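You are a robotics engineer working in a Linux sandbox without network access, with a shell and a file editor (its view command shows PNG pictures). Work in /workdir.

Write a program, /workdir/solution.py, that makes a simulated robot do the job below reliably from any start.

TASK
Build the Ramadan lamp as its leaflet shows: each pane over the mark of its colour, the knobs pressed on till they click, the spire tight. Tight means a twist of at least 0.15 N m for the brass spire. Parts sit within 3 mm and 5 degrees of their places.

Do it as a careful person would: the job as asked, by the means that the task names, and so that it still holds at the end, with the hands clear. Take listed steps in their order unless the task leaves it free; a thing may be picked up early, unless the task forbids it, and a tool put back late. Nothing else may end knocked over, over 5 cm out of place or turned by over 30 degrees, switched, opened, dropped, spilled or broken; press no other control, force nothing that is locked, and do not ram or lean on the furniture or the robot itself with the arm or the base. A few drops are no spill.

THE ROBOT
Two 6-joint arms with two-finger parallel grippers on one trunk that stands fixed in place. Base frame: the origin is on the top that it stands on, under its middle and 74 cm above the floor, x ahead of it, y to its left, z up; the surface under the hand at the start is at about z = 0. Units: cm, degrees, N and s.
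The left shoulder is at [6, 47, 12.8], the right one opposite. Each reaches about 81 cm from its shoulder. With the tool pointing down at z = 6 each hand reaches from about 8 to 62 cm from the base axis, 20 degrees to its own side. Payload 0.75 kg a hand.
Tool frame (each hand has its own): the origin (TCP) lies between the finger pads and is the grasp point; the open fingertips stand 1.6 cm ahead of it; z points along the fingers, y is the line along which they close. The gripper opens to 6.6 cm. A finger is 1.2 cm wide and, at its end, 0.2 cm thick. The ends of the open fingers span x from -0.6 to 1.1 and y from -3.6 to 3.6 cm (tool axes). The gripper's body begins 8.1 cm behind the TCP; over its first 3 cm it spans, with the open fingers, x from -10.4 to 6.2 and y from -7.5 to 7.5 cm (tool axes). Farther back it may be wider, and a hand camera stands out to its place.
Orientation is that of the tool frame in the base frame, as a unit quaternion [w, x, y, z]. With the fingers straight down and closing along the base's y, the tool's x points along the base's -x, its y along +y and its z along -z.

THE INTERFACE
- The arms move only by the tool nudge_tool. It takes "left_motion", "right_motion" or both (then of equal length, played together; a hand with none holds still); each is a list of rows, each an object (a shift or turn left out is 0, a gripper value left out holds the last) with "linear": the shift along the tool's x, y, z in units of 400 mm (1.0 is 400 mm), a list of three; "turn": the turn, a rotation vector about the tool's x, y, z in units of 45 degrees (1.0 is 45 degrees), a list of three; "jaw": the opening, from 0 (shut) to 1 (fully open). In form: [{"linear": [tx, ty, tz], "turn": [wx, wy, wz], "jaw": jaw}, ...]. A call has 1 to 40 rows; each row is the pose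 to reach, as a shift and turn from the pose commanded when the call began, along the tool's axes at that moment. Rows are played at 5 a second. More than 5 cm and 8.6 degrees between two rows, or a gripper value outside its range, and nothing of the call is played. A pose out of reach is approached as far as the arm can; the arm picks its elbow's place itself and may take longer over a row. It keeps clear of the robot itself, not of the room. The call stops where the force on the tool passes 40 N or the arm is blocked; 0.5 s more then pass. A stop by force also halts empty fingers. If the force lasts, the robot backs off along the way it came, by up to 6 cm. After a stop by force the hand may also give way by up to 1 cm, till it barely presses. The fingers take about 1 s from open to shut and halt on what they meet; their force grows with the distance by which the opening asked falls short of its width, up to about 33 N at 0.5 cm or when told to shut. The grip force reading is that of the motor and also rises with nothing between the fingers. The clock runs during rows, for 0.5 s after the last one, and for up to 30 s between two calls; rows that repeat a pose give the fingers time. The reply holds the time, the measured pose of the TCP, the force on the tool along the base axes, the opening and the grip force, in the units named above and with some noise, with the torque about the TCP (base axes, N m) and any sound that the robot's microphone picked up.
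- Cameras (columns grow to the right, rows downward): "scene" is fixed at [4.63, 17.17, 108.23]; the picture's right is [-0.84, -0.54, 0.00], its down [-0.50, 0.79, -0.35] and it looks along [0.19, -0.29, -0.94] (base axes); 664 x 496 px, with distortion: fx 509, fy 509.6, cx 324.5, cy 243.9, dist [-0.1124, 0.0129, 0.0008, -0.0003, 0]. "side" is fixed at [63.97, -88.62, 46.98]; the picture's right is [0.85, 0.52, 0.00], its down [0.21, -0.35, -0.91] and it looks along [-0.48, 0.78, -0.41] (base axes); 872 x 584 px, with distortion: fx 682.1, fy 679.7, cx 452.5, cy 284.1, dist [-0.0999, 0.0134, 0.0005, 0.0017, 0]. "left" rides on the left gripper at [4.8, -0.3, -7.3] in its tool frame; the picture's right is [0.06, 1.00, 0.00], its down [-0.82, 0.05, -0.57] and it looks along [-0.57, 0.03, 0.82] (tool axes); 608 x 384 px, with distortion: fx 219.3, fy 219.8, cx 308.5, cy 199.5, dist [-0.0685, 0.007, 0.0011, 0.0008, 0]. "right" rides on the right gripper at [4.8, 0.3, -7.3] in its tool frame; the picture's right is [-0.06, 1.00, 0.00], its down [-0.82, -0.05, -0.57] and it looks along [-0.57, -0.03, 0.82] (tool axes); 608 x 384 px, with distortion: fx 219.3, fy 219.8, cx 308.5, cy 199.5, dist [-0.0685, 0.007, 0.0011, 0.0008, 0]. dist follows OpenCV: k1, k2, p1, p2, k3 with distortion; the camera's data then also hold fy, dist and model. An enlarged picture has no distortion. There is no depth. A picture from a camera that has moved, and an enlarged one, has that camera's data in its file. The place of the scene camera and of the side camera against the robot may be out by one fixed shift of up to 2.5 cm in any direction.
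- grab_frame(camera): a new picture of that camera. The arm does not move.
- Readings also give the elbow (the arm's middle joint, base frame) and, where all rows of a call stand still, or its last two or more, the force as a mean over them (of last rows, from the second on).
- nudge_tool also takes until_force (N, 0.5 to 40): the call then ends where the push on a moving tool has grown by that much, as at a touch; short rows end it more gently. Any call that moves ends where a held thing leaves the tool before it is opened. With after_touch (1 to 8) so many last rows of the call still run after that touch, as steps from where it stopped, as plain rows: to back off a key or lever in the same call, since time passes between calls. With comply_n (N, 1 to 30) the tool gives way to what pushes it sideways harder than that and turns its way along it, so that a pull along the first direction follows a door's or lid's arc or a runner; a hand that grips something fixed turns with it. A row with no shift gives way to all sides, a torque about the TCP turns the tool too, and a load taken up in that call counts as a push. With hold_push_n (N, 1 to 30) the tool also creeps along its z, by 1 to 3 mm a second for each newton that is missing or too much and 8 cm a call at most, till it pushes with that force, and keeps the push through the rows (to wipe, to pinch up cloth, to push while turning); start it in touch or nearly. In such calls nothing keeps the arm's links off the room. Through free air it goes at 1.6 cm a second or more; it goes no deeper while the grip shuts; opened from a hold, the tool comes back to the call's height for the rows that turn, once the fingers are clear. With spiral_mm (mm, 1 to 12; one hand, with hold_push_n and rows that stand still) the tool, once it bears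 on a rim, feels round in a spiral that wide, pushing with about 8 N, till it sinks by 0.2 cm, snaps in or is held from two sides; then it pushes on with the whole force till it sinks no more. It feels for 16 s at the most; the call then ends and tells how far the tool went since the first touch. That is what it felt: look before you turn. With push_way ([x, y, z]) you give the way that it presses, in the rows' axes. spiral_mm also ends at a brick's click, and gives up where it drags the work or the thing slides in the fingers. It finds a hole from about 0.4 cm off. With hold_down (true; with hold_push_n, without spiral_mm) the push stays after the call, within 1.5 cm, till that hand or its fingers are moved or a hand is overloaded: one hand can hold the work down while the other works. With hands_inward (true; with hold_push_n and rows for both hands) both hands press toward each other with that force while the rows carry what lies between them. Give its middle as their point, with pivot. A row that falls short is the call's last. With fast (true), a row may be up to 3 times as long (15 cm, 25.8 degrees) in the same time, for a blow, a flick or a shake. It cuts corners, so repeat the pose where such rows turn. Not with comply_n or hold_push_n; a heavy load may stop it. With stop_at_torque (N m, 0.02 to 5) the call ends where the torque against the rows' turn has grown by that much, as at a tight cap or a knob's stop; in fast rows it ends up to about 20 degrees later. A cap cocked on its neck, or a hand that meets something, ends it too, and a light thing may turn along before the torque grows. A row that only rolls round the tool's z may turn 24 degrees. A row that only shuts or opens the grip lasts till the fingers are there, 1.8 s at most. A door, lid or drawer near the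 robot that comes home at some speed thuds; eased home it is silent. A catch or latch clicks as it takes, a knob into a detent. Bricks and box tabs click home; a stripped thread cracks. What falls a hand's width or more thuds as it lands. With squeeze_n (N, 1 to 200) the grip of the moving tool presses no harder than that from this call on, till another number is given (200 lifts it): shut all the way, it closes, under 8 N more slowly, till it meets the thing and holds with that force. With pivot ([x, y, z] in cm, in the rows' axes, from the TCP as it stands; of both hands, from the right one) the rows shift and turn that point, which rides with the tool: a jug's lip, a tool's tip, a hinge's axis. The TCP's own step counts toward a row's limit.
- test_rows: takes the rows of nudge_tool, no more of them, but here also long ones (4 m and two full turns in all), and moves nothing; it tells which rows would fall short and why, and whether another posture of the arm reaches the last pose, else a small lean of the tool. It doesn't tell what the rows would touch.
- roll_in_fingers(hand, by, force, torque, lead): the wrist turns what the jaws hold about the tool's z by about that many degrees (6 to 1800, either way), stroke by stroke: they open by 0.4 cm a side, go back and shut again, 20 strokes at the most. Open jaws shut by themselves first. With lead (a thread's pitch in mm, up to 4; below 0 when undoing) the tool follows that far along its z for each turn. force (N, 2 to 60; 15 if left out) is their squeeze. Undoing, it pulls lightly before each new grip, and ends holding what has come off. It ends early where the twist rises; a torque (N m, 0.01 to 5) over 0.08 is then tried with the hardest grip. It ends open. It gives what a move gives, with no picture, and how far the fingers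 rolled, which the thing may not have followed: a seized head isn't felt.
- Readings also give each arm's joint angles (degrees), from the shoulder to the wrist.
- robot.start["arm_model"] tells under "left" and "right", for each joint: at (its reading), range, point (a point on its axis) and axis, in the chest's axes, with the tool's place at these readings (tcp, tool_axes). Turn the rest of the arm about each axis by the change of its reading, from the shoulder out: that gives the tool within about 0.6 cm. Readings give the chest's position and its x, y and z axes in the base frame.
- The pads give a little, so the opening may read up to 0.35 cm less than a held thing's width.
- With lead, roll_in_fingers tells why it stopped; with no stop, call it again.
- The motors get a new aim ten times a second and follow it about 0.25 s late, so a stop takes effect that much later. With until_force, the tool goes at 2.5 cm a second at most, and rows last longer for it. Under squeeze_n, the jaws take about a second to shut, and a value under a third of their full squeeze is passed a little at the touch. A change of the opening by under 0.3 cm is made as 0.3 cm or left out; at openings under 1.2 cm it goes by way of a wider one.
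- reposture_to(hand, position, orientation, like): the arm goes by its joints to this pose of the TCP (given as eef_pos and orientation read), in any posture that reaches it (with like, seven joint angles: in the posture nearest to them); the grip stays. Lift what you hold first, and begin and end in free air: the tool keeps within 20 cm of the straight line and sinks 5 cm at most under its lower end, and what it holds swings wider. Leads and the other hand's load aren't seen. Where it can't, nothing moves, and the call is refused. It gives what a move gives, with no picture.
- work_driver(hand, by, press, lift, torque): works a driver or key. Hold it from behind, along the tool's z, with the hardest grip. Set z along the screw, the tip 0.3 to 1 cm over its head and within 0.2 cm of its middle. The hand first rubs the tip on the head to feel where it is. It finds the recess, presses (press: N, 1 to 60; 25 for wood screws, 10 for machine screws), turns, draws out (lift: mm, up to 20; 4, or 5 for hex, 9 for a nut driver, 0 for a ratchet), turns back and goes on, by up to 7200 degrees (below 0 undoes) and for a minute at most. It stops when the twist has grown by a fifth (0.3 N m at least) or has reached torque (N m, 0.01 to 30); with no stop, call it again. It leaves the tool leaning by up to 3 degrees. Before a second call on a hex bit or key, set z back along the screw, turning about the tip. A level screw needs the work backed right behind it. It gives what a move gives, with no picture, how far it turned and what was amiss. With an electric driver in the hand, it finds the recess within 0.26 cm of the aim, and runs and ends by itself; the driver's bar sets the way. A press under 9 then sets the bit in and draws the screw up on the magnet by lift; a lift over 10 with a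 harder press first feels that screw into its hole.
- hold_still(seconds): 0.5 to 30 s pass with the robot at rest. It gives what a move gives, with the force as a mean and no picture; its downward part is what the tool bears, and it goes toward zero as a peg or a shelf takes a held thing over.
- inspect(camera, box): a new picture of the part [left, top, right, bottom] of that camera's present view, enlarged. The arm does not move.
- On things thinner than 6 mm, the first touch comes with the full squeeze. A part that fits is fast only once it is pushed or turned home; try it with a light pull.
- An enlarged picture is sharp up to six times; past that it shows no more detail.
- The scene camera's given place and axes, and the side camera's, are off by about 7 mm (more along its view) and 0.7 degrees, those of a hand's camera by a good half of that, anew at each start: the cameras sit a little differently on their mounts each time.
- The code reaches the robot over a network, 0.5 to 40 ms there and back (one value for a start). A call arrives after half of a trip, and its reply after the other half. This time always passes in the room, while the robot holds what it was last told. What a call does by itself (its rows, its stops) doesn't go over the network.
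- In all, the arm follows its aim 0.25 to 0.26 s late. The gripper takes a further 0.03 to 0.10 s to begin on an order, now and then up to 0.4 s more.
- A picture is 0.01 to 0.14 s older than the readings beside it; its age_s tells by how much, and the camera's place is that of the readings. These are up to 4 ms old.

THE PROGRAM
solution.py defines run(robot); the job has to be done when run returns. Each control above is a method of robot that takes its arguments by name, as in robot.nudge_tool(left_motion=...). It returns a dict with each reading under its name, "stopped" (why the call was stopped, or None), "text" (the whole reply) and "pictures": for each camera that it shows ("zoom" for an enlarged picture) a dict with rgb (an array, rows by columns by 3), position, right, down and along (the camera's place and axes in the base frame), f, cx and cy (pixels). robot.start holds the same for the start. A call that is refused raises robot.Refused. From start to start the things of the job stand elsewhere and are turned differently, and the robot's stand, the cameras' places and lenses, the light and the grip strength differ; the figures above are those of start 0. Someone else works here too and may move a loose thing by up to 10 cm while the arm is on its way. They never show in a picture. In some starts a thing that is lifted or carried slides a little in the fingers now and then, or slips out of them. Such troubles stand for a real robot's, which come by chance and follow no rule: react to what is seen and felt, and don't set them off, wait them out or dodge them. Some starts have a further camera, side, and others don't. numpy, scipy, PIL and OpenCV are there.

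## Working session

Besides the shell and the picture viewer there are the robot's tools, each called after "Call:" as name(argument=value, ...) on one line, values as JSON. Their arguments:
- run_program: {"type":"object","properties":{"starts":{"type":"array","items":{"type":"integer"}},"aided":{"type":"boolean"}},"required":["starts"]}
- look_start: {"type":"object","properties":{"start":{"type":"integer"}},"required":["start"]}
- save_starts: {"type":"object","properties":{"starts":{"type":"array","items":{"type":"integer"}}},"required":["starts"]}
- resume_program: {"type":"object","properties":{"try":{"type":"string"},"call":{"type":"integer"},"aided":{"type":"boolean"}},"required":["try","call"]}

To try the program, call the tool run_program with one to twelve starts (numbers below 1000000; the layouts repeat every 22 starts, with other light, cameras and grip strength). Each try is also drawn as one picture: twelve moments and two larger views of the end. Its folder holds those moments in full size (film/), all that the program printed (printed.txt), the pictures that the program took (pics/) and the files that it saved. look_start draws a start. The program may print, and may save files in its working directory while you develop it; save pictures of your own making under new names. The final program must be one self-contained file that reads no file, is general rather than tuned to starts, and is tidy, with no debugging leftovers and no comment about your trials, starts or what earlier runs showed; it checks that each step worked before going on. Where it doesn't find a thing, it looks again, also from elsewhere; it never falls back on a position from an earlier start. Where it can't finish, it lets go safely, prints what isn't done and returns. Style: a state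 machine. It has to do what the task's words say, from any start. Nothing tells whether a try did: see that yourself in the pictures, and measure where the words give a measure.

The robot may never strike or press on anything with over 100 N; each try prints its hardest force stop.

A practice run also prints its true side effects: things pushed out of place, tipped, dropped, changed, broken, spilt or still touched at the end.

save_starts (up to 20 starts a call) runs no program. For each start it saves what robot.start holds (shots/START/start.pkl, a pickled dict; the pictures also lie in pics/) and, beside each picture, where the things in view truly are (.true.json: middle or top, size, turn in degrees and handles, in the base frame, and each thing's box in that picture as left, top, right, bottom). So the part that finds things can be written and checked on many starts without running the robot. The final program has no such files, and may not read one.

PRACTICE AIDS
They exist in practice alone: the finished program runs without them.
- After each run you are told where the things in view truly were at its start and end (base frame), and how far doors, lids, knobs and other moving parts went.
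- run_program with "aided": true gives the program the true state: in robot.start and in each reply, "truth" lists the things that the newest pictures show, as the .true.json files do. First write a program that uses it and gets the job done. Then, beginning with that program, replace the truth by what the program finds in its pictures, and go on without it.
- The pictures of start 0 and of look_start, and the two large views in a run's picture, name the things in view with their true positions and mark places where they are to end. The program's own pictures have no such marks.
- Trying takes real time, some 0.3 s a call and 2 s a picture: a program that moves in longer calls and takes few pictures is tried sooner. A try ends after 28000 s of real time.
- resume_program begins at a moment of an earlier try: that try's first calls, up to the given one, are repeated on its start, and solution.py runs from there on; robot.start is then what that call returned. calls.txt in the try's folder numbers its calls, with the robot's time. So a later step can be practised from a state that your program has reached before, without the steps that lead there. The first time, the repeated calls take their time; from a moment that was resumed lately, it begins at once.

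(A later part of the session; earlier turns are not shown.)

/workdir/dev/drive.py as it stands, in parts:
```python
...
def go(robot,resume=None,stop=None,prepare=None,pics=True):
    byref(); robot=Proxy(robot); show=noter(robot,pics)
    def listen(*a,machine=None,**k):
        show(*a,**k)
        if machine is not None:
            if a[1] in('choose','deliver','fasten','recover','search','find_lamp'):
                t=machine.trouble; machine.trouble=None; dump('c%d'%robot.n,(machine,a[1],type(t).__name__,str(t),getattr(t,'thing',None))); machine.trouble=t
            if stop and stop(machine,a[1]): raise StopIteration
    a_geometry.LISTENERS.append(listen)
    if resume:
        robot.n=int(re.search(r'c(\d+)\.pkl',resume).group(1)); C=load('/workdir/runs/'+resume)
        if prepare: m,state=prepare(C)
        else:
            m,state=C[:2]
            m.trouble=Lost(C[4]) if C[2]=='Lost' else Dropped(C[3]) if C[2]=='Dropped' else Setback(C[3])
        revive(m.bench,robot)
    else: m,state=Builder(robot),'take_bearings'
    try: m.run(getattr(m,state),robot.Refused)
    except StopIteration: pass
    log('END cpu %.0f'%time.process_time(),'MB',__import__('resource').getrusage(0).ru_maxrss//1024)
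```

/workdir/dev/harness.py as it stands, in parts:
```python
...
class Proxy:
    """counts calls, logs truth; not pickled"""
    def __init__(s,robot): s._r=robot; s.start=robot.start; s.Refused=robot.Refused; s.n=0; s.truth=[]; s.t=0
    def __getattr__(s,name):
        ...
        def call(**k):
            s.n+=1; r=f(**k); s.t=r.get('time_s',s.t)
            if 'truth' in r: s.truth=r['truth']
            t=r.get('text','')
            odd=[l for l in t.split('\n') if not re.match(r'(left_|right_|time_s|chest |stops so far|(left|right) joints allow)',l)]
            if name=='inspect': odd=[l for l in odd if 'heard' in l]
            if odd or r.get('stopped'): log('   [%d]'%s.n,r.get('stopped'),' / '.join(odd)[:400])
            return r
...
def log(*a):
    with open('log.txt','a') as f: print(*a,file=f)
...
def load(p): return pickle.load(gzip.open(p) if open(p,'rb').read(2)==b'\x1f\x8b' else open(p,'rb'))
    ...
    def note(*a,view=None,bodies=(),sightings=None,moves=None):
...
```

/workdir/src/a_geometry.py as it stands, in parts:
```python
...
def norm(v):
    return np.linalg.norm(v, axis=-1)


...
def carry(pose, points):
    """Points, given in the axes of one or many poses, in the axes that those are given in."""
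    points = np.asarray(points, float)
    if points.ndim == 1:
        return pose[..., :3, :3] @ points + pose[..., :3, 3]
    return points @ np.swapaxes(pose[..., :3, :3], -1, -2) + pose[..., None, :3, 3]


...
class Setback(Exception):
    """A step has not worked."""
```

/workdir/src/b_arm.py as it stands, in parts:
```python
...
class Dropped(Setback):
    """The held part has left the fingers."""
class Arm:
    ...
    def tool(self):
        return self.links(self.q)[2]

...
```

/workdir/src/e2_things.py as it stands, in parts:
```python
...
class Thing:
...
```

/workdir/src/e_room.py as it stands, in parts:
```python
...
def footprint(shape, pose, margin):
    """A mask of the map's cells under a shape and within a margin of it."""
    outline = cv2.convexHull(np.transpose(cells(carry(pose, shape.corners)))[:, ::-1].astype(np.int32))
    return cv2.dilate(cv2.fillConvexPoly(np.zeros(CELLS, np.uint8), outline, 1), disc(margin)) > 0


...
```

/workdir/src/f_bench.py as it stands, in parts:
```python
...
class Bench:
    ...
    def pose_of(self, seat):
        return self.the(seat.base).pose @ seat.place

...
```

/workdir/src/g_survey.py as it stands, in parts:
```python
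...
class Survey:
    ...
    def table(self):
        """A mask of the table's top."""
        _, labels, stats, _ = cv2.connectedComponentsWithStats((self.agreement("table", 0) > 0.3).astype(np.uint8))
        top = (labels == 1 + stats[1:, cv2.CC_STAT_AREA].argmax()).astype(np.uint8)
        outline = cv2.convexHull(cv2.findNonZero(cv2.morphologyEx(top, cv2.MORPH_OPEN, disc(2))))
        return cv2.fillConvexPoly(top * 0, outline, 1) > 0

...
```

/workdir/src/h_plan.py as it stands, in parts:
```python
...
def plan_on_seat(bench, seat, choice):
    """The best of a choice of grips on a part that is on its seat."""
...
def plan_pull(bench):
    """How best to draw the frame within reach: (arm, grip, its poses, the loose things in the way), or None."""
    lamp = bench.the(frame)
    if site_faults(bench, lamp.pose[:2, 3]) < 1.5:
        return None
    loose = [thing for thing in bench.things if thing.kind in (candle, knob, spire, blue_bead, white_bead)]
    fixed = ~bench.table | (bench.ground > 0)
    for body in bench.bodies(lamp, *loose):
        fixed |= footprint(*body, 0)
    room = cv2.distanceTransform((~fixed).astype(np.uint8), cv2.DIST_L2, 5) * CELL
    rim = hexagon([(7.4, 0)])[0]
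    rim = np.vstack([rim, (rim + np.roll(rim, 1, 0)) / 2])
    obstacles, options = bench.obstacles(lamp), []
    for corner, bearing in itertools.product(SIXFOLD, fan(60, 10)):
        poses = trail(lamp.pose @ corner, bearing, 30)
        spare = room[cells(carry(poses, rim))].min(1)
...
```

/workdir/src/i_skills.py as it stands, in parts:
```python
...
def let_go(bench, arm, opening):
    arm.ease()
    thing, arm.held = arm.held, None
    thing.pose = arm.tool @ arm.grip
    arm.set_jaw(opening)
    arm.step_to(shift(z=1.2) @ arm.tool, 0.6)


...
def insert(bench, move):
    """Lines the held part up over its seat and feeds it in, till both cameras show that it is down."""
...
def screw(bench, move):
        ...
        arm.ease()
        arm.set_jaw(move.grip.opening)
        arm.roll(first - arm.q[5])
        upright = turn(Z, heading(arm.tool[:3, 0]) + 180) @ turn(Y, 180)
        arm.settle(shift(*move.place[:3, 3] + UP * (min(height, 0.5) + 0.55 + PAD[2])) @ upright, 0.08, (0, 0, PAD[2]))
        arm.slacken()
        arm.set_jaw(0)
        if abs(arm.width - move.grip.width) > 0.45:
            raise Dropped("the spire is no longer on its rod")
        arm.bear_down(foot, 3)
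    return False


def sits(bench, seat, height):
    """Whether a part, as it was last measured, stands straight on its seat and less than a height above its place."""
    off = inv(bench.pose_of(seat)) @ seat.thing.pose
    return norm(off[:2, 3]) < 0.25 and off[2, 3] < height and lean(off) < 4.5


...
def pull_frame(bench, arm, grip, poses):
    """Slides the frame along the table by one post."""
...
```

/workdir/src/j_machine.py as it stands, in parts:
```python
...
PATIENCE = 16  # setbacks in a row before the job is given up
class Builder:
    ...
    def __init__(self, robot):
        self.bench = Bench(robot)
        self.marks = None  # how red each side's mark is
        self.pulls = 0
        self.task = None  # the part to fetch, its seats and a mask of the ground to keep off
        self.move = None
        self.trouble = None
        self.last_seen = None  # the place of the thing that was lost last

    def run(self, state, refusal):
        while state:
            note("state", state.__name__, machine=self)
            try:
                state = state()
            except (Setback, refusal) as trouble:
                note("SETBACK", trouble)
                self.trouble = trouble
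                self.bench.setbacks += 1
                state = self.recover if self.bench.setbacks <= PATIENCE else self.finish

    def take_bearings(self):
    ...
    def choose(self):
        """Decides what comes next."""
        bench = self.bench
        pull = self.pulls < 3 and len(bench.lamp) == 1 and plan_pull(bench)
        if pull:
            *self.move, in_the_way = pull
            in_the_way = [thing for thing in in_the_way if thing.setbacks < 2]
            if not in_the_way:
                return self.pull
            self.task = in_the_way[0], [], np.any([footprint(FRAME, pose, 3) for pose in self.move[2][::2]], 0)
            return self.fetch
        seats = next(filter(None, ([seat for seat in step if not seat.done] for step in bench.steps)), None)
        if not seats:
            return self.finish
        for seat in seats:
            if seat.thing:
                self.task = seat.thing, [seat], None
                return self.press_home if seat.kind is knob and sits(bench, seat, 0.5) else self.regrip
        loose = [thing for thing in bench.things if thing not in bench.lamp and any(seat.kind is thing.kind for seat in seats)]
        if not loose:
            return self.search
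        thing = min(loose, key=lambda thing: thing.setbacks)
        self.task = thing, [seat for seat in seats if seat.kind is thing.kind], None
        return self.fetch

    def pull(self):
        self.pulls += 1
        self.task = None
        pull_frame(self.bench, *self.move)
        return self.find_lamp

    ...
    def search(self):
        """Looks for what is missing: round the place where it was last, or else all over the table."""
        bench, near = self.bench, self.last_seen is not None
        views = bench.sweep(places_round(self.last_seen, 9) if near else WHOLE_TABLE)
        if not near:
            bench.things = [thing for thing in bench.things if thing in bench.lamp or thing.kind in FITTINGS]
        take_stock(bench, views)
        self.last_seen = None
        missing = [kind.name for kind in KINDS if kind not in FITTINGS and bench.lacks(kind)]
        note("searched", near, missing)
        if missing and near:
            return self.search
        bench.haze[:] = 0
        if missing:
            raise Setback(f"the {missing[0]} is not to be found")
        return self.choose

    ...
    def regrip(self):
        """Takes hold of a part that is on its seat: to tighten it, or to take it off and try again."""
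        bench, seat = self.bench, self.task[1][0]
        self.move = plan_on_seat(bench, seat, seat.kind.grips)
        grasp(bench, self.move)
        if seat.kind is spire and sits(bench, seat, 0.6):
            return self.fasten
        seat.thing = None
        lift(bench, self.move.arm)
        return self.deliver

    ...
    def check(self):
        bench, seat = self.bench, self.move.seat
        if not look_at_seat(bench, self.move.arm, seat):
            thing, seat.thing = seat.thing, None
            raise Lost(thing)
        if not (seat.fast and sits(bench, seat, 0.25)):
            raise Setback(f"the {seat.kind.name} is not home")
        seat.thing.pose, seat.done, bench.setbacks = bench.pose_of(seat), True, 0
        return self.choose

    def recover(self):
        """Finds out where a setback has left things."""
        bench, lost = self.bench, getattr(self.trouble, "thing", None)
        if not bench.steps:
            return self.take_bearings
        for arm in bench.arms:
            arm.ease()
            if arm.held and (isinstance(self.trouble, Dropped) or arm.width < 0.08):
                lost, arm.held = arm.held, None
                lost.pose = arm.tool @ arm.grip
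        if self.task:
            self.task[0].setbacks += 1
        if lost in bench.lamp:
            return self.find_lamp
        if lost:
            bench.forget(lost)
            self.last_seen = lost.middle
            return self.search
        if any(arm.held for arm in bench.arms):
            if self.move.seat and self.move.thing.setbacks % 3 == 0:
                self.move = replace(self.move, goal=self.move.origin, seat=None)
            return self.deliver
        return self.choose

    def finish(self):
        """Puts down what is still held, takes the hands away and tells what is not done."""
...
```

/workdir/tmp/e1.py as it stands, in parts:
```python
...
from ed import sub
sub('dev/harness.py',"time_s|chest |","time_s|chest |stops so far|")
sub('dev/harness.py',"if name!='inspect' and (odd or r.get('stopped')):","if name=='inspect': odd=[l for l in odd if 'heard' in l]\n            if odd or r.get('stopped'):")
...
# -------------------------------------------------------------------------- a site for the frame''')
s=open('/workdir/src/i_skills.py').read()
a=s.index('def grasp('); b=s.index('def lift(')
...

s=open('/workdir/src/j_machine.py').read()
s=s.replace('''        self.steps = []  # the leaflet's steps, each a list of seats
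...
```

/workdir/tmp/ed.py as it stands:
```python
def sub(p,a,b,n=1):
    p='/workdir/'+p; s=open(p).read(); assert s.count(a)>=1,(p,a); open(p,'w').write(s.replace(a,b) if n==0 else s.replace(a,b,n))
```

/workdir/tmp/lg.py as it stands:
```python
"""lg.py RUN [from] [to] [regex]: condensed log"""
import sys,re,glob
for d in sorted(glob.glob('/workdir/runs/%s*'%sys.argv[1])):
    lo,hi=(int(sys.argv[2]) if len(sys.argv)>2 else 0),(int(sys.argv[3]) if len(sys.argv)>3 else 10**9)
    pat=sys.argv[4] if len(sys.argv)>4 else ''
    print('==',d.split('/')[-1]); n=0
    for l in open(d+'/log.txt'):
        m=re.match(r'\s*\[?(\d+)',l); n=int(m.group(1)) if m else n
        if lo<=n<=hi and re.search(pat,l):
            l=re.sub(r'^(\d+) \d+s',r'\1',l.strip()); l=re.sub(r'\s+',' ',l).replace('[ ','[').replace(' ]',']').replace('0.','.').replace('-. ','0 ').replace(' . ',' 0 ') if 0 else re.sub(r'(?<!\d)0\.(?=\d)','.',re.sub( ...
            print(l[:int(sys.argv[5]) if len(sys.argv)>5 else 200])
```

```bash
cd /workdir; cat > tmp/e.py <<'E'
from ed import sub
p='src/j_machine.py'
sub(p,'''        while state:
            note("state", state.__name__, machine=self)
            try:
                state = state()
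            except (Setback, refusal) as trouble:
                note("SETBACK", trouble)
                self.trouble = trouble
                self.bench.setbacks += 1
                state = self.recover if self.bench.setbacks <= PATIENCE else self.finish
''','''        while state and self.bench.setbacks <= PATIENCE:
            note("state", state.__name__, machine=self)
            try:
                state = state()
            except (Setback, refusal) as trouble:
                note("SETBACK", trouble)
                self.trouble, state = trouble, self.recover
                self.bench.setbacks += 1
        self.finish()
''')
sub(p,'''            return self.finish
        for seat in seats:
            if seat.thing:
                self.task = seat.thing, [seat], None
                return self.press_home if seat.kind is knob and sits(bench, seat, 0.5) else self.regrip
''','''            return None
        if any(seat.thing for seat in seats):
            return self.check
''')
sub(p,'''        if missing:
            raise Setback''','''        seat = self.move and self.move.seat
        if seat and not seat.thing and seat.kind.name in missing:
            seat.thing = self.move.thing = Thing(seat.kind, bench.pose_of(seat))
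            bench.things.append(seat.thing)
        elif missing:
            raise Setback''')
sub(p,'''        """Looks for what is missing: round the place where it was last, or else all over the table."""''',
'''        """Looks for what is missing: round the place where it was last, all over the table, and then on its seat."""''')
sub(p,'''            *self.move, in_the_way = pull
            in_the_way = [thing for thing in in_the_way if thing.setbacks < 2]
            if not in_the_way:
                return self.pull
            self.task = in_the_way[0], [], np.any([footprint(FRAME, pose, 3) for pose in self.move[2][::2]], 0)''','''            *self.haul, in_the_way = pull
            in_the_way = [thing for thing in in_the_way if thing.setbacks < 2]
            if not in_the_way:
                return self.pull
            self.task = in_the_way[0], [], np.any([footprint(FRAME, pose, 3) for pose in self.haul[2][::2]], 0)''')
sub(p,'pull_frame(self.bench, *self.move)','pull_frame(self.bench, *self.haul)')
sub(p,'''        self.pulls = 0
''','''        self.pulls = 0
        self.haul = None  # the arm, the grip and the frame's poses for the next pull
''')
sub(p,'''        bench, seat = self.bench, self.task[1][0]
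        self.move = plan_on_seat(bench, seat, seat.kind.grips)''','''        bench, seat = self.bench, self.move.seat
        self.move = plan_on_seat(bench, seat, seat.kind.grips)''')
sub(p,'''        bench, seat = self.bench, self.task[1][0]
        self.move = plan_on_seat(bench, seat, KNOB_PRESSES)''','''        bench, seat = self.bench, self.move.seat
        self.move = plan_on_seat(bench, seat, KNOB_PRESSES)''')
sub(p,'''        if not (seat.fast and sits(bench, seat, 0.25)):
            raise Setback(f"the {seat.kind.name} is not home")
        seat.thing.pose, seat.done, bench.setbacks = bench.pose_of(seat), True, 0
        return self.choose
''','''        if seat.fast and sits(bench, seat, 0.25):
            seat.thing.pose, seat.done, bench.setbacks = bench.pose_of(seat), True, 0
            return self.choose
        self.trouble = f"the {seat.kind.name} is not home"
        note("SETBACK", self.trouble)
        bench.setbacks += 1
        return self.press_home if seat.kind is knob and sits(bench, seat, 0.5) else self.regrip
''')
sub(p,'''            if arm.held and (isinstance(self.trouble, Dropped) or arm.width < 0.08):
''','''            if arm.held in bench.lamp:
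                let_go(bench, arm, self.move.grip.opening)
            elif arm.held and (isinstance(self.trouble, Dropped) or arm.width < 0.08):
''')
sub('src/i_skills.py','raise Dropped("the spire is no longer on its rod")','raise Setback("the fingers have not got the spire")')
sub('dev/harness.py','''            if 'truth' in r: s.truth=r['truth']
''','''            if 'truth' in r: s.truth=r['truth']; s.on_truth(s.truth)
''')
sub('dev/harness.py','s.truth=[]; s.t=0','s.truth=[]; s.t=0; s.on_truth=lambda t:0')
sub('dev/drive.py','''    try: m.run(''','''    known=[]; slid={}
    def on_truth(truth,quiet=False):
        for t in truth:
            c=np.array(t['centre']); name=t['name'].split()[-1]; word=' '.join(t['name'].split()[-2:])
            held=[a for a in m.bench.arms if a.held and name in a.held.kind.name and norm(carry(a.tool@a.grip,a.held.kind.shape.middle)-c)<2.0]
            if held:
                a=held[0]; e=carry(inv(a.tool),c)
                if id(a.held) not in slid or norm(e-slid[id(a.held)])>.17: log('   [%d] T held'%robot.n,word,'off',e-carry(a.grip,a.held.kind.shape.middle),'tilt',t.get('tilt')); slid[id(a.held)]=e
            elif not any(n==t['name'] and norm(c-p)<.25 for n,p in known):
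                known.append((t['name'],c))
                if not quiet: log('   [%d] T'%robot.n,word,c,t.get('yaw'),t.get('tilt'))
    robot.on_truth=on_truth; on_truth(robot.start.get('truth',[]),True)
    try: m.run(''')
E
cd tmp; python e.py; cd ..; cat > solution.py <<'E'
import sys; sys.path.insert(0,'/workdir/dev')
from drive import *
def run(robot):
    go(robot,pics=1)
E
python -c "
import sys; sys.path.insert(0,'dev'); from drive import *
import json; print(json.load(open('shots/0/pics/000_scene.true.json'))[:2] if os.path.exists('shots/0/pics/000_scene.true.json') else os.listdir('shots/0/pics'))" | cut -c1-600
(nohup sh -c 'for i in $(seq 60); do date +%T; top -bn1 | sed -n "3,4p;8,12p"; sleep 120; done' > tmp/top.txt 2>&1 &) ; df -h /workdir | tail -1; du -sh runs
```

```text
/dev/vda        252G  2.9G   79G   4% /
1.4G	runsTraceback (most recent call last):
  File "<string>", line 3, in <module>
    import json; print(json.load(open('shots/0/pics/000_scene.true.json'))[:2] if os.path.exists('shots/0/pics/000_scene.true.json') else os.listdir('shots/0/pics'))
                       ~~~~~~~~~~~~~~~~~~~~~~~~~~~~~~~~~~~~~~~~~~~~~~~~~~~^^^^
KeyError: slice(None, 2, None)
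```

Call:
run_program(starts=[0,1,2,3], aided=true)

```text
start 0: the program ran to its end; ended at 1708 s after 1747 calls; force stops 0; side effects: fan pane is still touched; picture: runs/038_start0/film.png
truly, at the start (base frame, cm): six-sided frame middle [29.8, 0.2, 7.3], turned -79.0 degrees; battery candle middle [42.9, 3.2, 4.3], turned 54.0 degrees; red pane middle [37.0, 36.1, 5.7], turned -6.0 degrees; green pane middle [35.6, 23.6, 5.7], turned -6.0 degrees; red pane middle [36.6, 32.0, 5.7], turned -6.0 degrees; green pane middle [35.2, 19.4, 5.7], turned -6.0 degrees; red pane middle [36.1, 27.8, 5.7], turned -6.0 degrees; green pane middle [34.7, 15.3, 5.7], turned -6.0 degrees; six-sided collar middle [42.2, -23.7, 1.7], turned -95.0 degrees; brass dome middle [38.5, -50.7, 5.9], turned 92.0 degrees; large blue bead middle [23.2, 35.8, 1.1], turned -105.0 degrees; small white bead middle [18.8, 19.7, 0.8], turned 31.0 degrees; corner knob middle [11.9, -35.8, 0.6], turned 147.0 degrees; corner knob middle [17.6, 4.9, 0.6], turned -168.0 degrees; corner knob middle [10.7, -19.2, 0.6], turned -5.0 degrees; corner knob middle [32.1, -12.6, 0.6], turned -102.0 degrees
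truly, at the end (base frame, cm): six-sided frame middle [23.1, 6.4, 7.3], turned -104.0 degrees; battery candle middle [23.1, 6.4, 7.9], turned 33.0 degrees; red pane middle [34.8, 36.3, 3.9], turned 84.0 degrees; green pane middle [28.5, 5.1, 8.1], turned -104.0 degrees; red pane middle [27.0, 10.4, 8.1], turned -44.0 degrees; green pane middle [21.6, 11.8, 8.1], turned 16.0 degrees; red pane middle [17.7, 6.8, 17.0], turned -104.0 degrees; green pane middle [19.3, 2.3, 8.1], turned -44.0 degrees; six-sided collar middle [42.2, -23.7, 1.7], turned -95.0 degrees; brass dome middle [38.5, -50.7, 5.9], turned 92.0 degrees; large blue bead middle [23.2, 35.8, 1.1], turned -105.0 degrees; small white bead middle [18.8, 19.7, 0.8], turned 31.0 degrees; corner knob middle [11.9, -35.8, 0.6], turned 147.0 degrees; corner knob middle [4.1, 14.1, 0.6], turned 151.0 degrees; corner knob middle [10.7, -19.2, 0.6], turned -5.0 degrees; corner knob middle [32.1, -12.6, 0.6], turned -102.0 degrees
Not done: red pane, red pane, collar, knob, knob, knob, knob, knob, knob, dome, blue bead, white bead, spire (no room for the hand to come in).

start 1: the program ran to its end; ended at 1691 s after 1613 calls; force stops 0; side effects: none; picture: runs/038_start1/film.png
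truly, at the start (base frame, cm): six-sided frame middle [32.7, -1.4, 7.3], turned -89.0 degrees; battery candle middle [41.2, 12.9, 4.3], turned 76.0 degrees; red pane middle [32.1, 32.9, 5.7], turned -3.0 degrees; green pane middle [31.4, 20.4, 5.7], turned -3.0 degrees; red pane middle [31.9, 28.7, 5.7], turned -3.0 degrees; green pane middle [31.1, 16.2, 5.7], turned -3.0 degrees; red pane middle [31.6, 24.5, 5.7], turned -3.0 degrees; green pane middle [30.8, 12.0, 5.7], turned -3.0 degrees; six-sided collar middle [40.9, -22.3, 1.7], turned -89.0 degrees; brass dome middle [45.0, -42.1, 5.9], turned -14.0 degrees; large blue bead middle [40.4, 20.1, 1.1], turned 45.0 degrees; small white bead middle [22.6, 10.6, 0.8], turned 36.0 degrees; corner knob middle [9.4, 3.6, 0.6], turned 158.0 degrees; corner knob middle [18.7, -4.0, 0.6], turned -118.0 degrees; corner knob middle [29.2, -13.2, 1.9], turned -73.0 degrees; corner knob middle [47.1, 4.3, 0.6], turned 125.0 degrees
truly, at the end (base frame, cm): six-sided frame middle [20.5, 3.9, 7.3], turned -84.0 degrees; battery candle middle [20.5, 3.9, 7.9], turned 79.0 degrees; red pane middle [15.0, 3.3, 8.1], turned -85.0 degrees; green pane middle [17.2, 8.4, 8.1], turned -144.0 degrees; red pane middle [22.9, 9.0, 8.1], turned -25.0 degrees; green pane middle [30.9, 16.3, 5.7], turned -5.0 degrees; red pane middle [32.3, 24.6, 3.9], turned -35.0 degrees; green pane middle [26.0, 4.5, 8.1], turned -85.0 degrees; six-sided collar middle [40.9, -22.3, 1.7], turned -89.0 degrees; brass dome middle [45.0, -42.1, 5.9], turned -14.0 degrees; large blue bead middle [40.4, 20.1, 1.1], turned 45.0 degrees; small white bead middle [18.0, 25.4, 0.8], turned -40.0 degrees; corner knob middle [9.4, 3.6, 0.6], turned 158.0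 degrees; corner knob middle [16.3, -21.5, 0.6], turned 150.0 degrees; corner knob middle [29.2, -13.2, 1.9], turned -73.0 degrees; corner knob middle [47.1, 4.3, 0.6], turned 125.0 degrees
Not done: green pane, green pane, red pane, green pane, collar, knob, knob, knob, knob, knob, knob, dome, blue bead, white bead, spire (the green pane is not where it was).

start 2: the program ran to its end; ended at 857 s after 713 calls; force stops 0; side effects: fan pane is still touched; picture: runs/038_start2/film.png
truly, at the start (base frame, cm): six-sided frame middle [38.5, -11.6, 7.3], turned 1.0 degrees; battery candle middle [30.7, 26.2, 4.3], turned -163.0 degrees; red pane middle [47.5, 26.8, 5.7], turned -20.0 degrees; green pane middle [43.1, 15.0, 5.7], turned -20.0 degrees; red pane middle [46.0, 22.9, 5.7], turned -20.0 degrees; green pane middle [41.6, 11.0, 5.7], turned -20.0 degrees; red pane middle [44.6, 18.9, 5.7], turned -20.0 degrees; green pane middle [40.2, 7.1, 5.7], turned -20.0 degrees; six-sided collar middle [40.4, -32.5, 1.7], turned -98.0 degrees; brass dome middle [41.6, -55.7, 5.9], turned 108.0 degrees; large blue bead middle [32.4, 16.5, 1.1], turned -90.0 degrees; small white bead middle [16.5, 14.5, 0.8], turned -141.0 degrees; corner knob middle [11.6, -22.3, 0.6], turned 73.0 degrees; corner knob middle [22.9, 1.1, 0.6], turned -19.0 degrees; corner knob middle [25.5, -17.1, 0.6], turned 114.0 degrees; corner knob middle [18.7, -11.8, 0.6], turned -11.0 degrees
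truly, at the end (base frame, cm): six-sided frame middle [21.1, 3.2, 7.3], turned 41.0 degrees; battery candle middle [21.1, 3.2, 7.9], turned -172.0 degrees; red pane middle [15.6, 2.1, 8.1], turned -79.0 degrees; green pane middle [43.1, 15.1, 5.7], turned -20.0 degrees; red pane middle [25.7, 41.5, 29.6], turned 180.0 degrees; green pane middle [41.7, 11.1, 5.7], turned -20.0 degrees; red pane middle [23.0, 8.5, 8.1], turned -19.0 degrees; green pane middle [40.2, 7.2, 5.7], turned -20.0 degrees; six-sided collar middle [40.4, -32.5, 1.7], turned -98.0 degrees; brass dome middle [41.6, -55.7, 5.9], turned 108.0 degrees; large blue bead middle [32.4, 16.5, 1.1], turned -90.0 degrees; small white bead middle [16.5, 14.5, 0.8], turned -141.0 degrees; corner knob middle [11.6, -22.3, 0.6], turned 73.0 degrees; corner knob middle [18.0, -18.9, 0.6], turned -29.0 degrees; corner knob middle [25.5, -17.1, 0.6], turned 114.0 degrees; corner knob middle [18.7, -11.8, 0.6], turned -11.0 degrees
Not done: green pane, green pane, red pane, green pane, collar, knob, knob, knob, knob, knob, knob, dome, blue bead, white bead, spire (no room for the hand to come in).

start 3: the program ran to its end; ended at 2450 s after 2299 calls; force stops 0; side effects: none; picture: runs/038_start3/film.png
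truly, at the start (base frame, cm): six-sided frame middle [19.8, 6.6, 7.3], turned -28.0 degrees; battery candle middle [9.6, 30.6, 4.3], turned 31.0 degrees; red pane middle [38.8, 37.1, 5.7], turned -7.0 degrees; green pane middle [37.3, 24.6, 5.7], turned -7.0 degrees; red pane middle [38.3, 33.0, 5.7], turned -7.0 degrees; green pane middle [36.7, 20.4, 5.7], turned -7.0 degrees; red pane middle [37.8, 28.8, 5.7], turned -7.0 degrees; green pane middle [36.2, 16.3, 5.7], turned -7.0 degrees; six-sided collar middle [41.5, -21.0, 1.7], turned -90.0 degrees; brass dome middle [46.2, -38.0, 5.9], turned -41.0 degrees; large blue bead middle [42.5, 0.9, 1.1], turned -37.0 degrees; small white bead middle [34.4, 1.8, 0.8], turned 53.0 degrees; corner knob middle [12.2, -12.8, 0.6], turned 0.0 degrees; corner knob middle [15.5, -31.4, 1.8], turned -86.0 degrees; corner knob middle [26.7, -33.6, 0.6], turned 17.0 degrees; corner knob middle [38.9, -6.6, 0.6], turned -49.0 degrees
truly, at the end (base frame, cm): six-sided frame middle [19.8, 6.6, 7.3], turned -28.0 degrees; battery candle middle [19.8, 6.6, 7.9], turned 5.0 degrees; red pane middle [25.4, 6.7, 8.1], turned -88.0 degrees; green pane middle [22.7, 1.8, 8.1], turned -148.0 degrees; red pane middle [17.1, 1.6, 8.1], turned -28.0 degrees; green pane middle [14.2, 6.4, 8.1], turned -88.0 degrees; red pane middle [16.9, 11.4, 8.1], turned -148.0 degrees; green pane middle [22.5, 11.5, 8.1], turned -28.0 degrees; six-sided collar middle [19.8, 6.6, 13.2], turned 31.0 degrees; brass dome middle [19.8, 6.6, 18.9], turned 30.0 degrees; large blue bead middle [19.7, 6.6, 21.3], turned -71.0 degrees; small white bead middle [19.7, 6.6, 23.2], turned 96.0 degrees; corner knob middle [19.6, 13.1, 14.9], turned -76.0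 degrees; corner knob middle [25.3, 10.0, 14.9], turned -57.0 degrees; corner knob middle [14.1, 9.7, 14.9], turned -69.0 degrees; corner knob middle [14.3, 3.2, 14.9], turned -14.0 degrees
The lamp is built.
```

```bash
cd /workdir; sed -n '40,56p' tmp/top.txt; python tmp/lg.py 038 0 99999 'SETBACK|END|stock|searched|tight|rror' 160
```

```text
    5 root       0 -20       0      0      0 I   0.0   0.0   0:00.00 kworker/R+
18:47:57
%Cpu(s): 51.2 us,  2.4 sy,  0.0 ni, 46.3 id,  0.0 wa,  0.0 hi,  0.0 si,  0.0 st 
MiB Mem :   3984.7 total,   2271.2 free,   1520.8 used,    421.8 buff/cache     
 5990 agent     20   0  659932 358520  57032 R  99.3   8.8   1:04.04 python3.13
 6002 agent     20   0  652800 351356  56984 S   5.0   8.6   1:05.61 python3.13
    1 root      10 -10   71608  18108  10132 S   0.0   0.4   0:52.43 process_a+
    2 root      20   0       0      0      0 S   0.0   0.0   0:00.00 kthreadd
    3 root      20   0       0      0      0 S   0.0   0.0   0:00.00 pool_work+
18:49:57
%Cpu(s):  0.0 us,  2.4 sy,  0.0 ni, 95.1 id,  0.0 wa,  0.0 hi,  0.0 si,  2.4 st 
MiB Mem :   3984.7 total,   2250.2 free,   1524.0 used,    440.6 buff/cache     
 5990 agent     20   0  659932 358544  57032 S   5.0   8.8   1:14.57 python3.13
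    1 root      10 -10   71680  18176  10132 S   0.0   0.4   0:53.17 process_a+
    2 root      20   0       0      0      0 S   0.0   0.0   0:00.00 kthreadd
    3 root      20   0       0      0      0 S   0.0   0.0   0:00.00 pool_work+
    4 root       0 -20       0      0      0 I   0.0   0.0   0:00.00 kworker/R+
== 038_start0
125 stock [.67 -.89 .9 -.92 .83 -.85] []
330 SETBACK the left arm was stopped: out of reach
330 SETBACK no room for the hand to come in
330 SETBACK no room for the hand to come in
572 SETBACK the red pane does not go in
572 SETBACK no room for the hand to come in
572 SETBACK no room for the hand to come in
744 SETBACK the green pane has shifted
832 SETBACK the green pane is not home
1052 SETBACK the green pane does not go in
1220 SETBACK the green pane does not go in
1241 SETBACK the red pane has shifted
1249 SETBACK the red pane has shifted
1365 SETBACK the green pane does not go in
1493 SETBACK the fingers have not got the red pane
1596 SETBACK the red pane is not home
1681 SETBACK the red pane is not home
1746 SETBACK the left arm was stopped: out of reach
1746 SETBACK no room for the hand to come in
1747 SETBACK no room for the hand to come in
1747 SETBACK no room for the hand to come in
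1747 SETBACK no room for the hand to come in
1747 SETBACK no room for the hand to come in
1747 SETBACK no room for the hand to come in
1747 SETBACK no room for the hand to come in
1747 SETBACK no room for the hand to come in
1747 SETBACK no room for the hand to come in
1747 SETBACK no room for the hand to come in
1747 SETBACK no room for the hand to come in
1747 SETBACK no room for the hand to come in
1747 SETBACK no room for the hand to come in
END cpu 157 MB 368
== 038_start1
126 stock [-.92 .92 -.92 .88 -.62 .86] []
322 SETBACK the frame is not where it was
334 SETBACK no room for the hand to come in
334 SETBACK no room for the hand to come in
400 SETBACK the fingers do not get down beside the candle
783 SETBACK the red pane does not go in
875 SETBACK the red pane does not go in
965 SETBACK the red pane does not go in
1090 SETBACK the green pane is not where it was
1110 searched True []
1219 SETBACK the green pane does not go in
1299 SETBACK the green pane does not go in
1386 SETBACK the green pane does not go in
1544 SETBACK the green pane is not where it was
1563 searched True []
1566 SETBACK the green pane is not where it was
1586 searched True []
1590 SETBACK the green pane is not where it was
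1609 searched True []
1612 SETBACK the green pane is not where it was
END cpu 170 MB 378
== 038_start2
129 stock [-.92 .94 -.92 .83 -.77 .68] []
668 SETBACK the red pane does not go in
707 SETBACK the frame is not where it was
712 SETBACK no room for the hand to come in
713 SETBACK no room for the hand to come in
713 SETBACK no room for the hand to come in
713 SETBACK no room for the hand to come in
713 SETBACK no room for the hand to come in
713 SETBACK no room for the hand to come in
713 SETBACK no room for the hand to come in
713 SETBACK no room for the hand to come in
713 SETBACK no room for the hand to come in
713 SETBACK no room for the hand to come in
713 SETBACK no room for the hand to come in
713 SETBACK no room for the hand to come in
713 SETBACK no room for the hand to come in
713 SETBACK no room for the hand to come in
713 SETBACK no room for the hand to come in
END cpu 85 MB 379
== 038_start3
124 stock [.89 -.87 .92 -.88 .85 -.89] []
832 SETBACK the green pane does not go in
919 SETBACK the green pane is not home
1316 SETBACK the knob is not home
1847 SETBACK the white bead is not where it was
1867 searched True []
1881 SETBACK the fingers do not get down beside the white bead
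2060 SETBACK the left arm was stopped: stopped in row 2 (left hand): the held thing left the tool; the commanded pose is now the measured one
2070 SETBACK the spire is not home
2231 SETBACK the left arm was stopped: stopped in row 2 (left hand): the held thing left the tool; the commanded pose is now the measured one
2252 SETBACK the spire is not home
2286 tight [.05 .05 .02 .04 .07 .16 .27 .38] 2.5902756246908964 [19.72 6.89 25.58]
END cpu 218 MB 385
```

View /workdir/runs/038_start3/film.png

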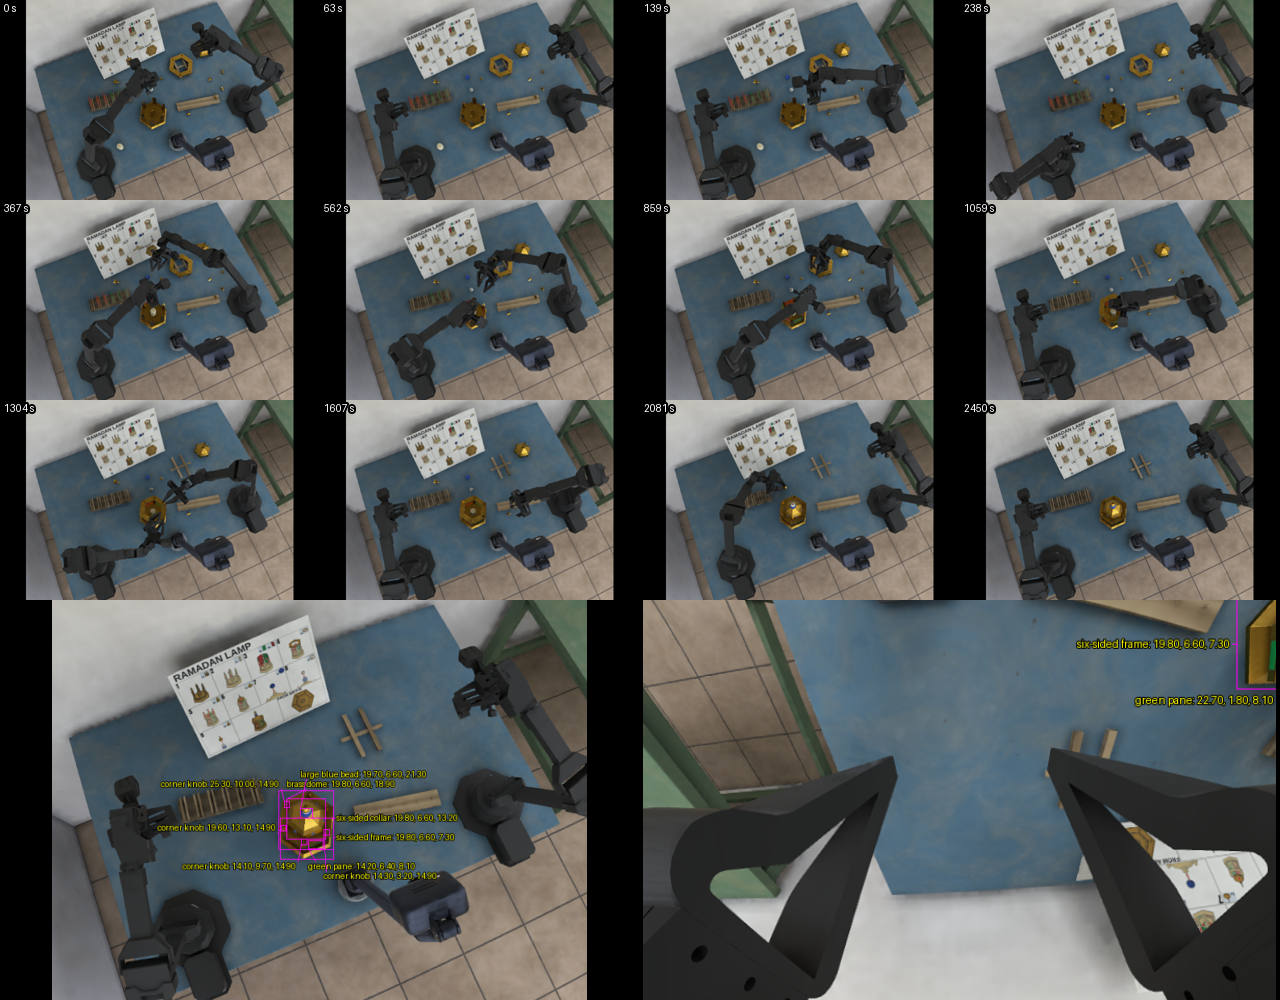

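```bash
cd /workdir; python tmp/lg.py 038_start2 395 713 '' 175 | grep -v "state" | head -90
```

```text
== 038_start2
[396] T held red pane off [-.15 .03 .26] tilt 0
[399] T held red pane off [-.12 .03 .06] tilt 0
400 over [-.05 .02 9.19] [.3 2.3 .1]
[402] T held red pane off [-.13 .05 .29] tilt 0
[405] T held red pane off [-.17 .04 .1] tilt 0
405 in .02 -.06 [-.04 0. 8.52] [.4 -3. 2.6]
[406] T held red pane off [-.17 .05 .28] tilt 0
[407] T held red pane off [-.17 .05 .66] tilt 0
[408] T held red pane off [-.19 .05 .43] tilt 0
[415] T held red pane off [-.1 .03 .65] tilt 0
[416] T held red pane off [-.17 .04 .4] tilt 0
[426] T held red pane off [-.07 .03 .55] tilt 1
[427] T held red pane off [-.12 .03 .37] tilt 1
[428] T held red pane off [-.21 .03 .09] tilt 0
428 home .02 .7 [.02 -.22 .02] [.6 0. 16.8]
[429] T held red pane off [-.02 0. .08] tilt 0
434 sight red pane [.38 -0. -.07 -.28 .57 -.31] base [-.06 .02 .03] [.07 -.09 .02] .81/80 .79/39 .84/667 .82/954 .72/1176 .79/1196
434 down [.11 .33 .11]
[435] T red pane [13.9 5.1 8.1] -94.0 0
442 sight red pane [-.01 .03 .01 .04 -.03 .13] base [-.05 -0. .02] [.04 -.06 .04] .89/121 .89/77 .84/808 .83/1192 .72/1198 .81/1201
442 seated [.01 0. -.01 .21 -.14 .21] .89
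447 locate red pane .7 .9 [44.57 19.05 5.7] 0
447 move left 0 0 seat
452 locate red pane .76 .77 [44.84 18.91 5.7] 0
467 at grip -.02 [-.09 -.01 -.02] [.4 -1.4 2.7]
468 width .2
[469] T held red pane off [.12 -.01 -1.22] tilt 0
[470] T red pane [44.6 19. 8.9] -19.0 0
[471] T red pane [22.5 9.1 20.4] -34.0 0
[472] T held red pane off [.09 .23 -.15] tilt 0
[473] T held red pane off [-.01 -.1 -.01] tilt 0
475 sight red pane [-.31 .15 1.27 -.24 -2.14 -.51] base [0. .01 .03] [-0. -0. 0.] .87/84 .82/877 .84/972
[476] T red pane [22.9 9.4 18.1] -33.0 0
483 sight red pane [.1 .17 -0. -.14 -.09 -.21] base [0. -.01 -.01] [.05 .03 .09] .66/88 .87/185 .81/847 .85/1027 .81/492 .83/1271
[484] T held red pane off [-0. -.52 .24] tilt 0
[485] T held red pane off [-.08 -.21 .19] tilt 0
488 over [-.05 .05 9.07] [2.9 -7.4 2.4]
[489] T held red pane off [-.04 -.26 -.04] tilt 0
[490] T held red pane off [.01 -.24 .26] tilt 0
[492] T held red pane off [-.12 -.24 -.01] tilt 0
[493] T held red pane off [-.07 -.23 .26] tilt 0
493 in -.12 .06 [.02 .02 8.38] [3.5 -5.5 3.]
[498] T held red pane off [-.02 -.18 .65] tilt 0
[499] T held red pane off [-.06 -.15 .24] tilt 0
[500] T held red pane off [-.1 -.24 .45] tilt 0
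[505] T held red pane off [-.07 -.23 .24] tilt 0
[506] T held red pane off [-.05 -.23 .48] tilt 0
[512] T held red pane off [-.05 -.21 .3] tilt 0
[513] T held red pane off [-.05 -.23 .49] tilt 0
[515] T held red pane off [-.05 -.23 .09] tilt 0
516 home .0 .82 [.05 -.07 0.] [-2.9 5.2 18.6]
522 sight red pane [-.1 -.08 -.14 -.62 .13 -.52] base [-.01 -.03 .13] [.06 .03 -.02] .86/89 .88/57 .76/549 .83/774 .85/850 .82/1279
522 down [.15 -.05 .01]
[523] T red pane [22.7 9.2 8.1] -34.0 0
530 sight red pane [.12 .09 .01 .46 -.38 -.03] base [.01 -0. .03] [.03 0. .08] .79/87 .89/84 .78/710 .82/1023 .86/919 .85/1314
530 seated [.09 .08 -.02 .37 -.21 .06] .84
535 locate red pane .89 .92 [46.32 22.83 5.7] 0
535 move left 10 10 seat
539 locate red pane .9 .73 [45.96 23.01 5.7] 0
554 at grip -.09 [-.14 .17 -.08] [-5.1 1.5 -1.3]
555 width .2
[556] T held red pane off [.24 .03 -1.58] tilt 0
[557] T held red pane off [.23 .02 -1.22] tilt 0
[558] T red pane [22.5 -.2 20.6] 26.0 1
[559] T held red pane off [-.41 -.08 -.08] tilt 1
561 sight red pane [-.74 .1 .98 -.48 -1.58 -.33] base [-.08 .03 -.03] [0. 0. 0.] .84/81 .84/718 .81/718
[562] T held red pane off [-.59 -.03 1.47] tilt 2
[563] T held red pane off [-.43 -.11 -.11] tilt 2
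569 sight red pane [-.33 .09 -.08 .12 -1.39 -.33] base [-.07 .01 -.03] [.11 -.01 .13] .82/100 .69/208 .82/711 .78/711 .70/323 .81/1023
[570] T held red pane off [.81 -.16 .86] tilt 15
[571] T held red pane off [-.52 -.16 -.49] tilt 16
[574] T held red pane off [-.83 -.01 -.75] tilt 16
[575] T held red pane off [-.64 -.23 -.61] tilt 16
[581] T held red pane off [-1.06 .05 -.8] tilt 16
581 over [.13 .08 10.12] [-6. -10.6 15.2]
[582] T held red pane off [-.57 -.04 -.54] tilt 16
586 in 1.64 .78 [.28 .09 10.14] [-6.1 -7.4 21.1]
593 sight red pane [.08 -.02 -.1 -.25 -16.06 -.58] base [0. -.04 -.04] [.08 .03 .15] .95/105 .75/205 .81/728 .80/730 .77/335 .84/966
[594] T held red pane off [-1.08 -.47 -.69] tilt 2
[595] T held red pane off [.64 .06 .57] tilt 13
[596] T held red pane off [.07 -.01 -.17] tilt 19
[597] T held red pane off [-.25 .06 -.77] tilt 21
[598] T held red pane off [-.01 -.11 -.31] tilt 30
598 over [-.75 -.25 9.06] [-12.3 2.5 13.]
[599] T held red pane off [-.16 .02 -.63] tilt 39
599 in -.27 -.68 [-1.46 -.37 8.23] [-10. -2.4 12.]
[600] T held red pane off [-.35 -.06 -1.56] tilt 40
[603] T held red pane off [-.37 -.17 -1.88] tilt 52
[604] T six-sided frame [19.7 4.3 7.3] 29.0 0
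```

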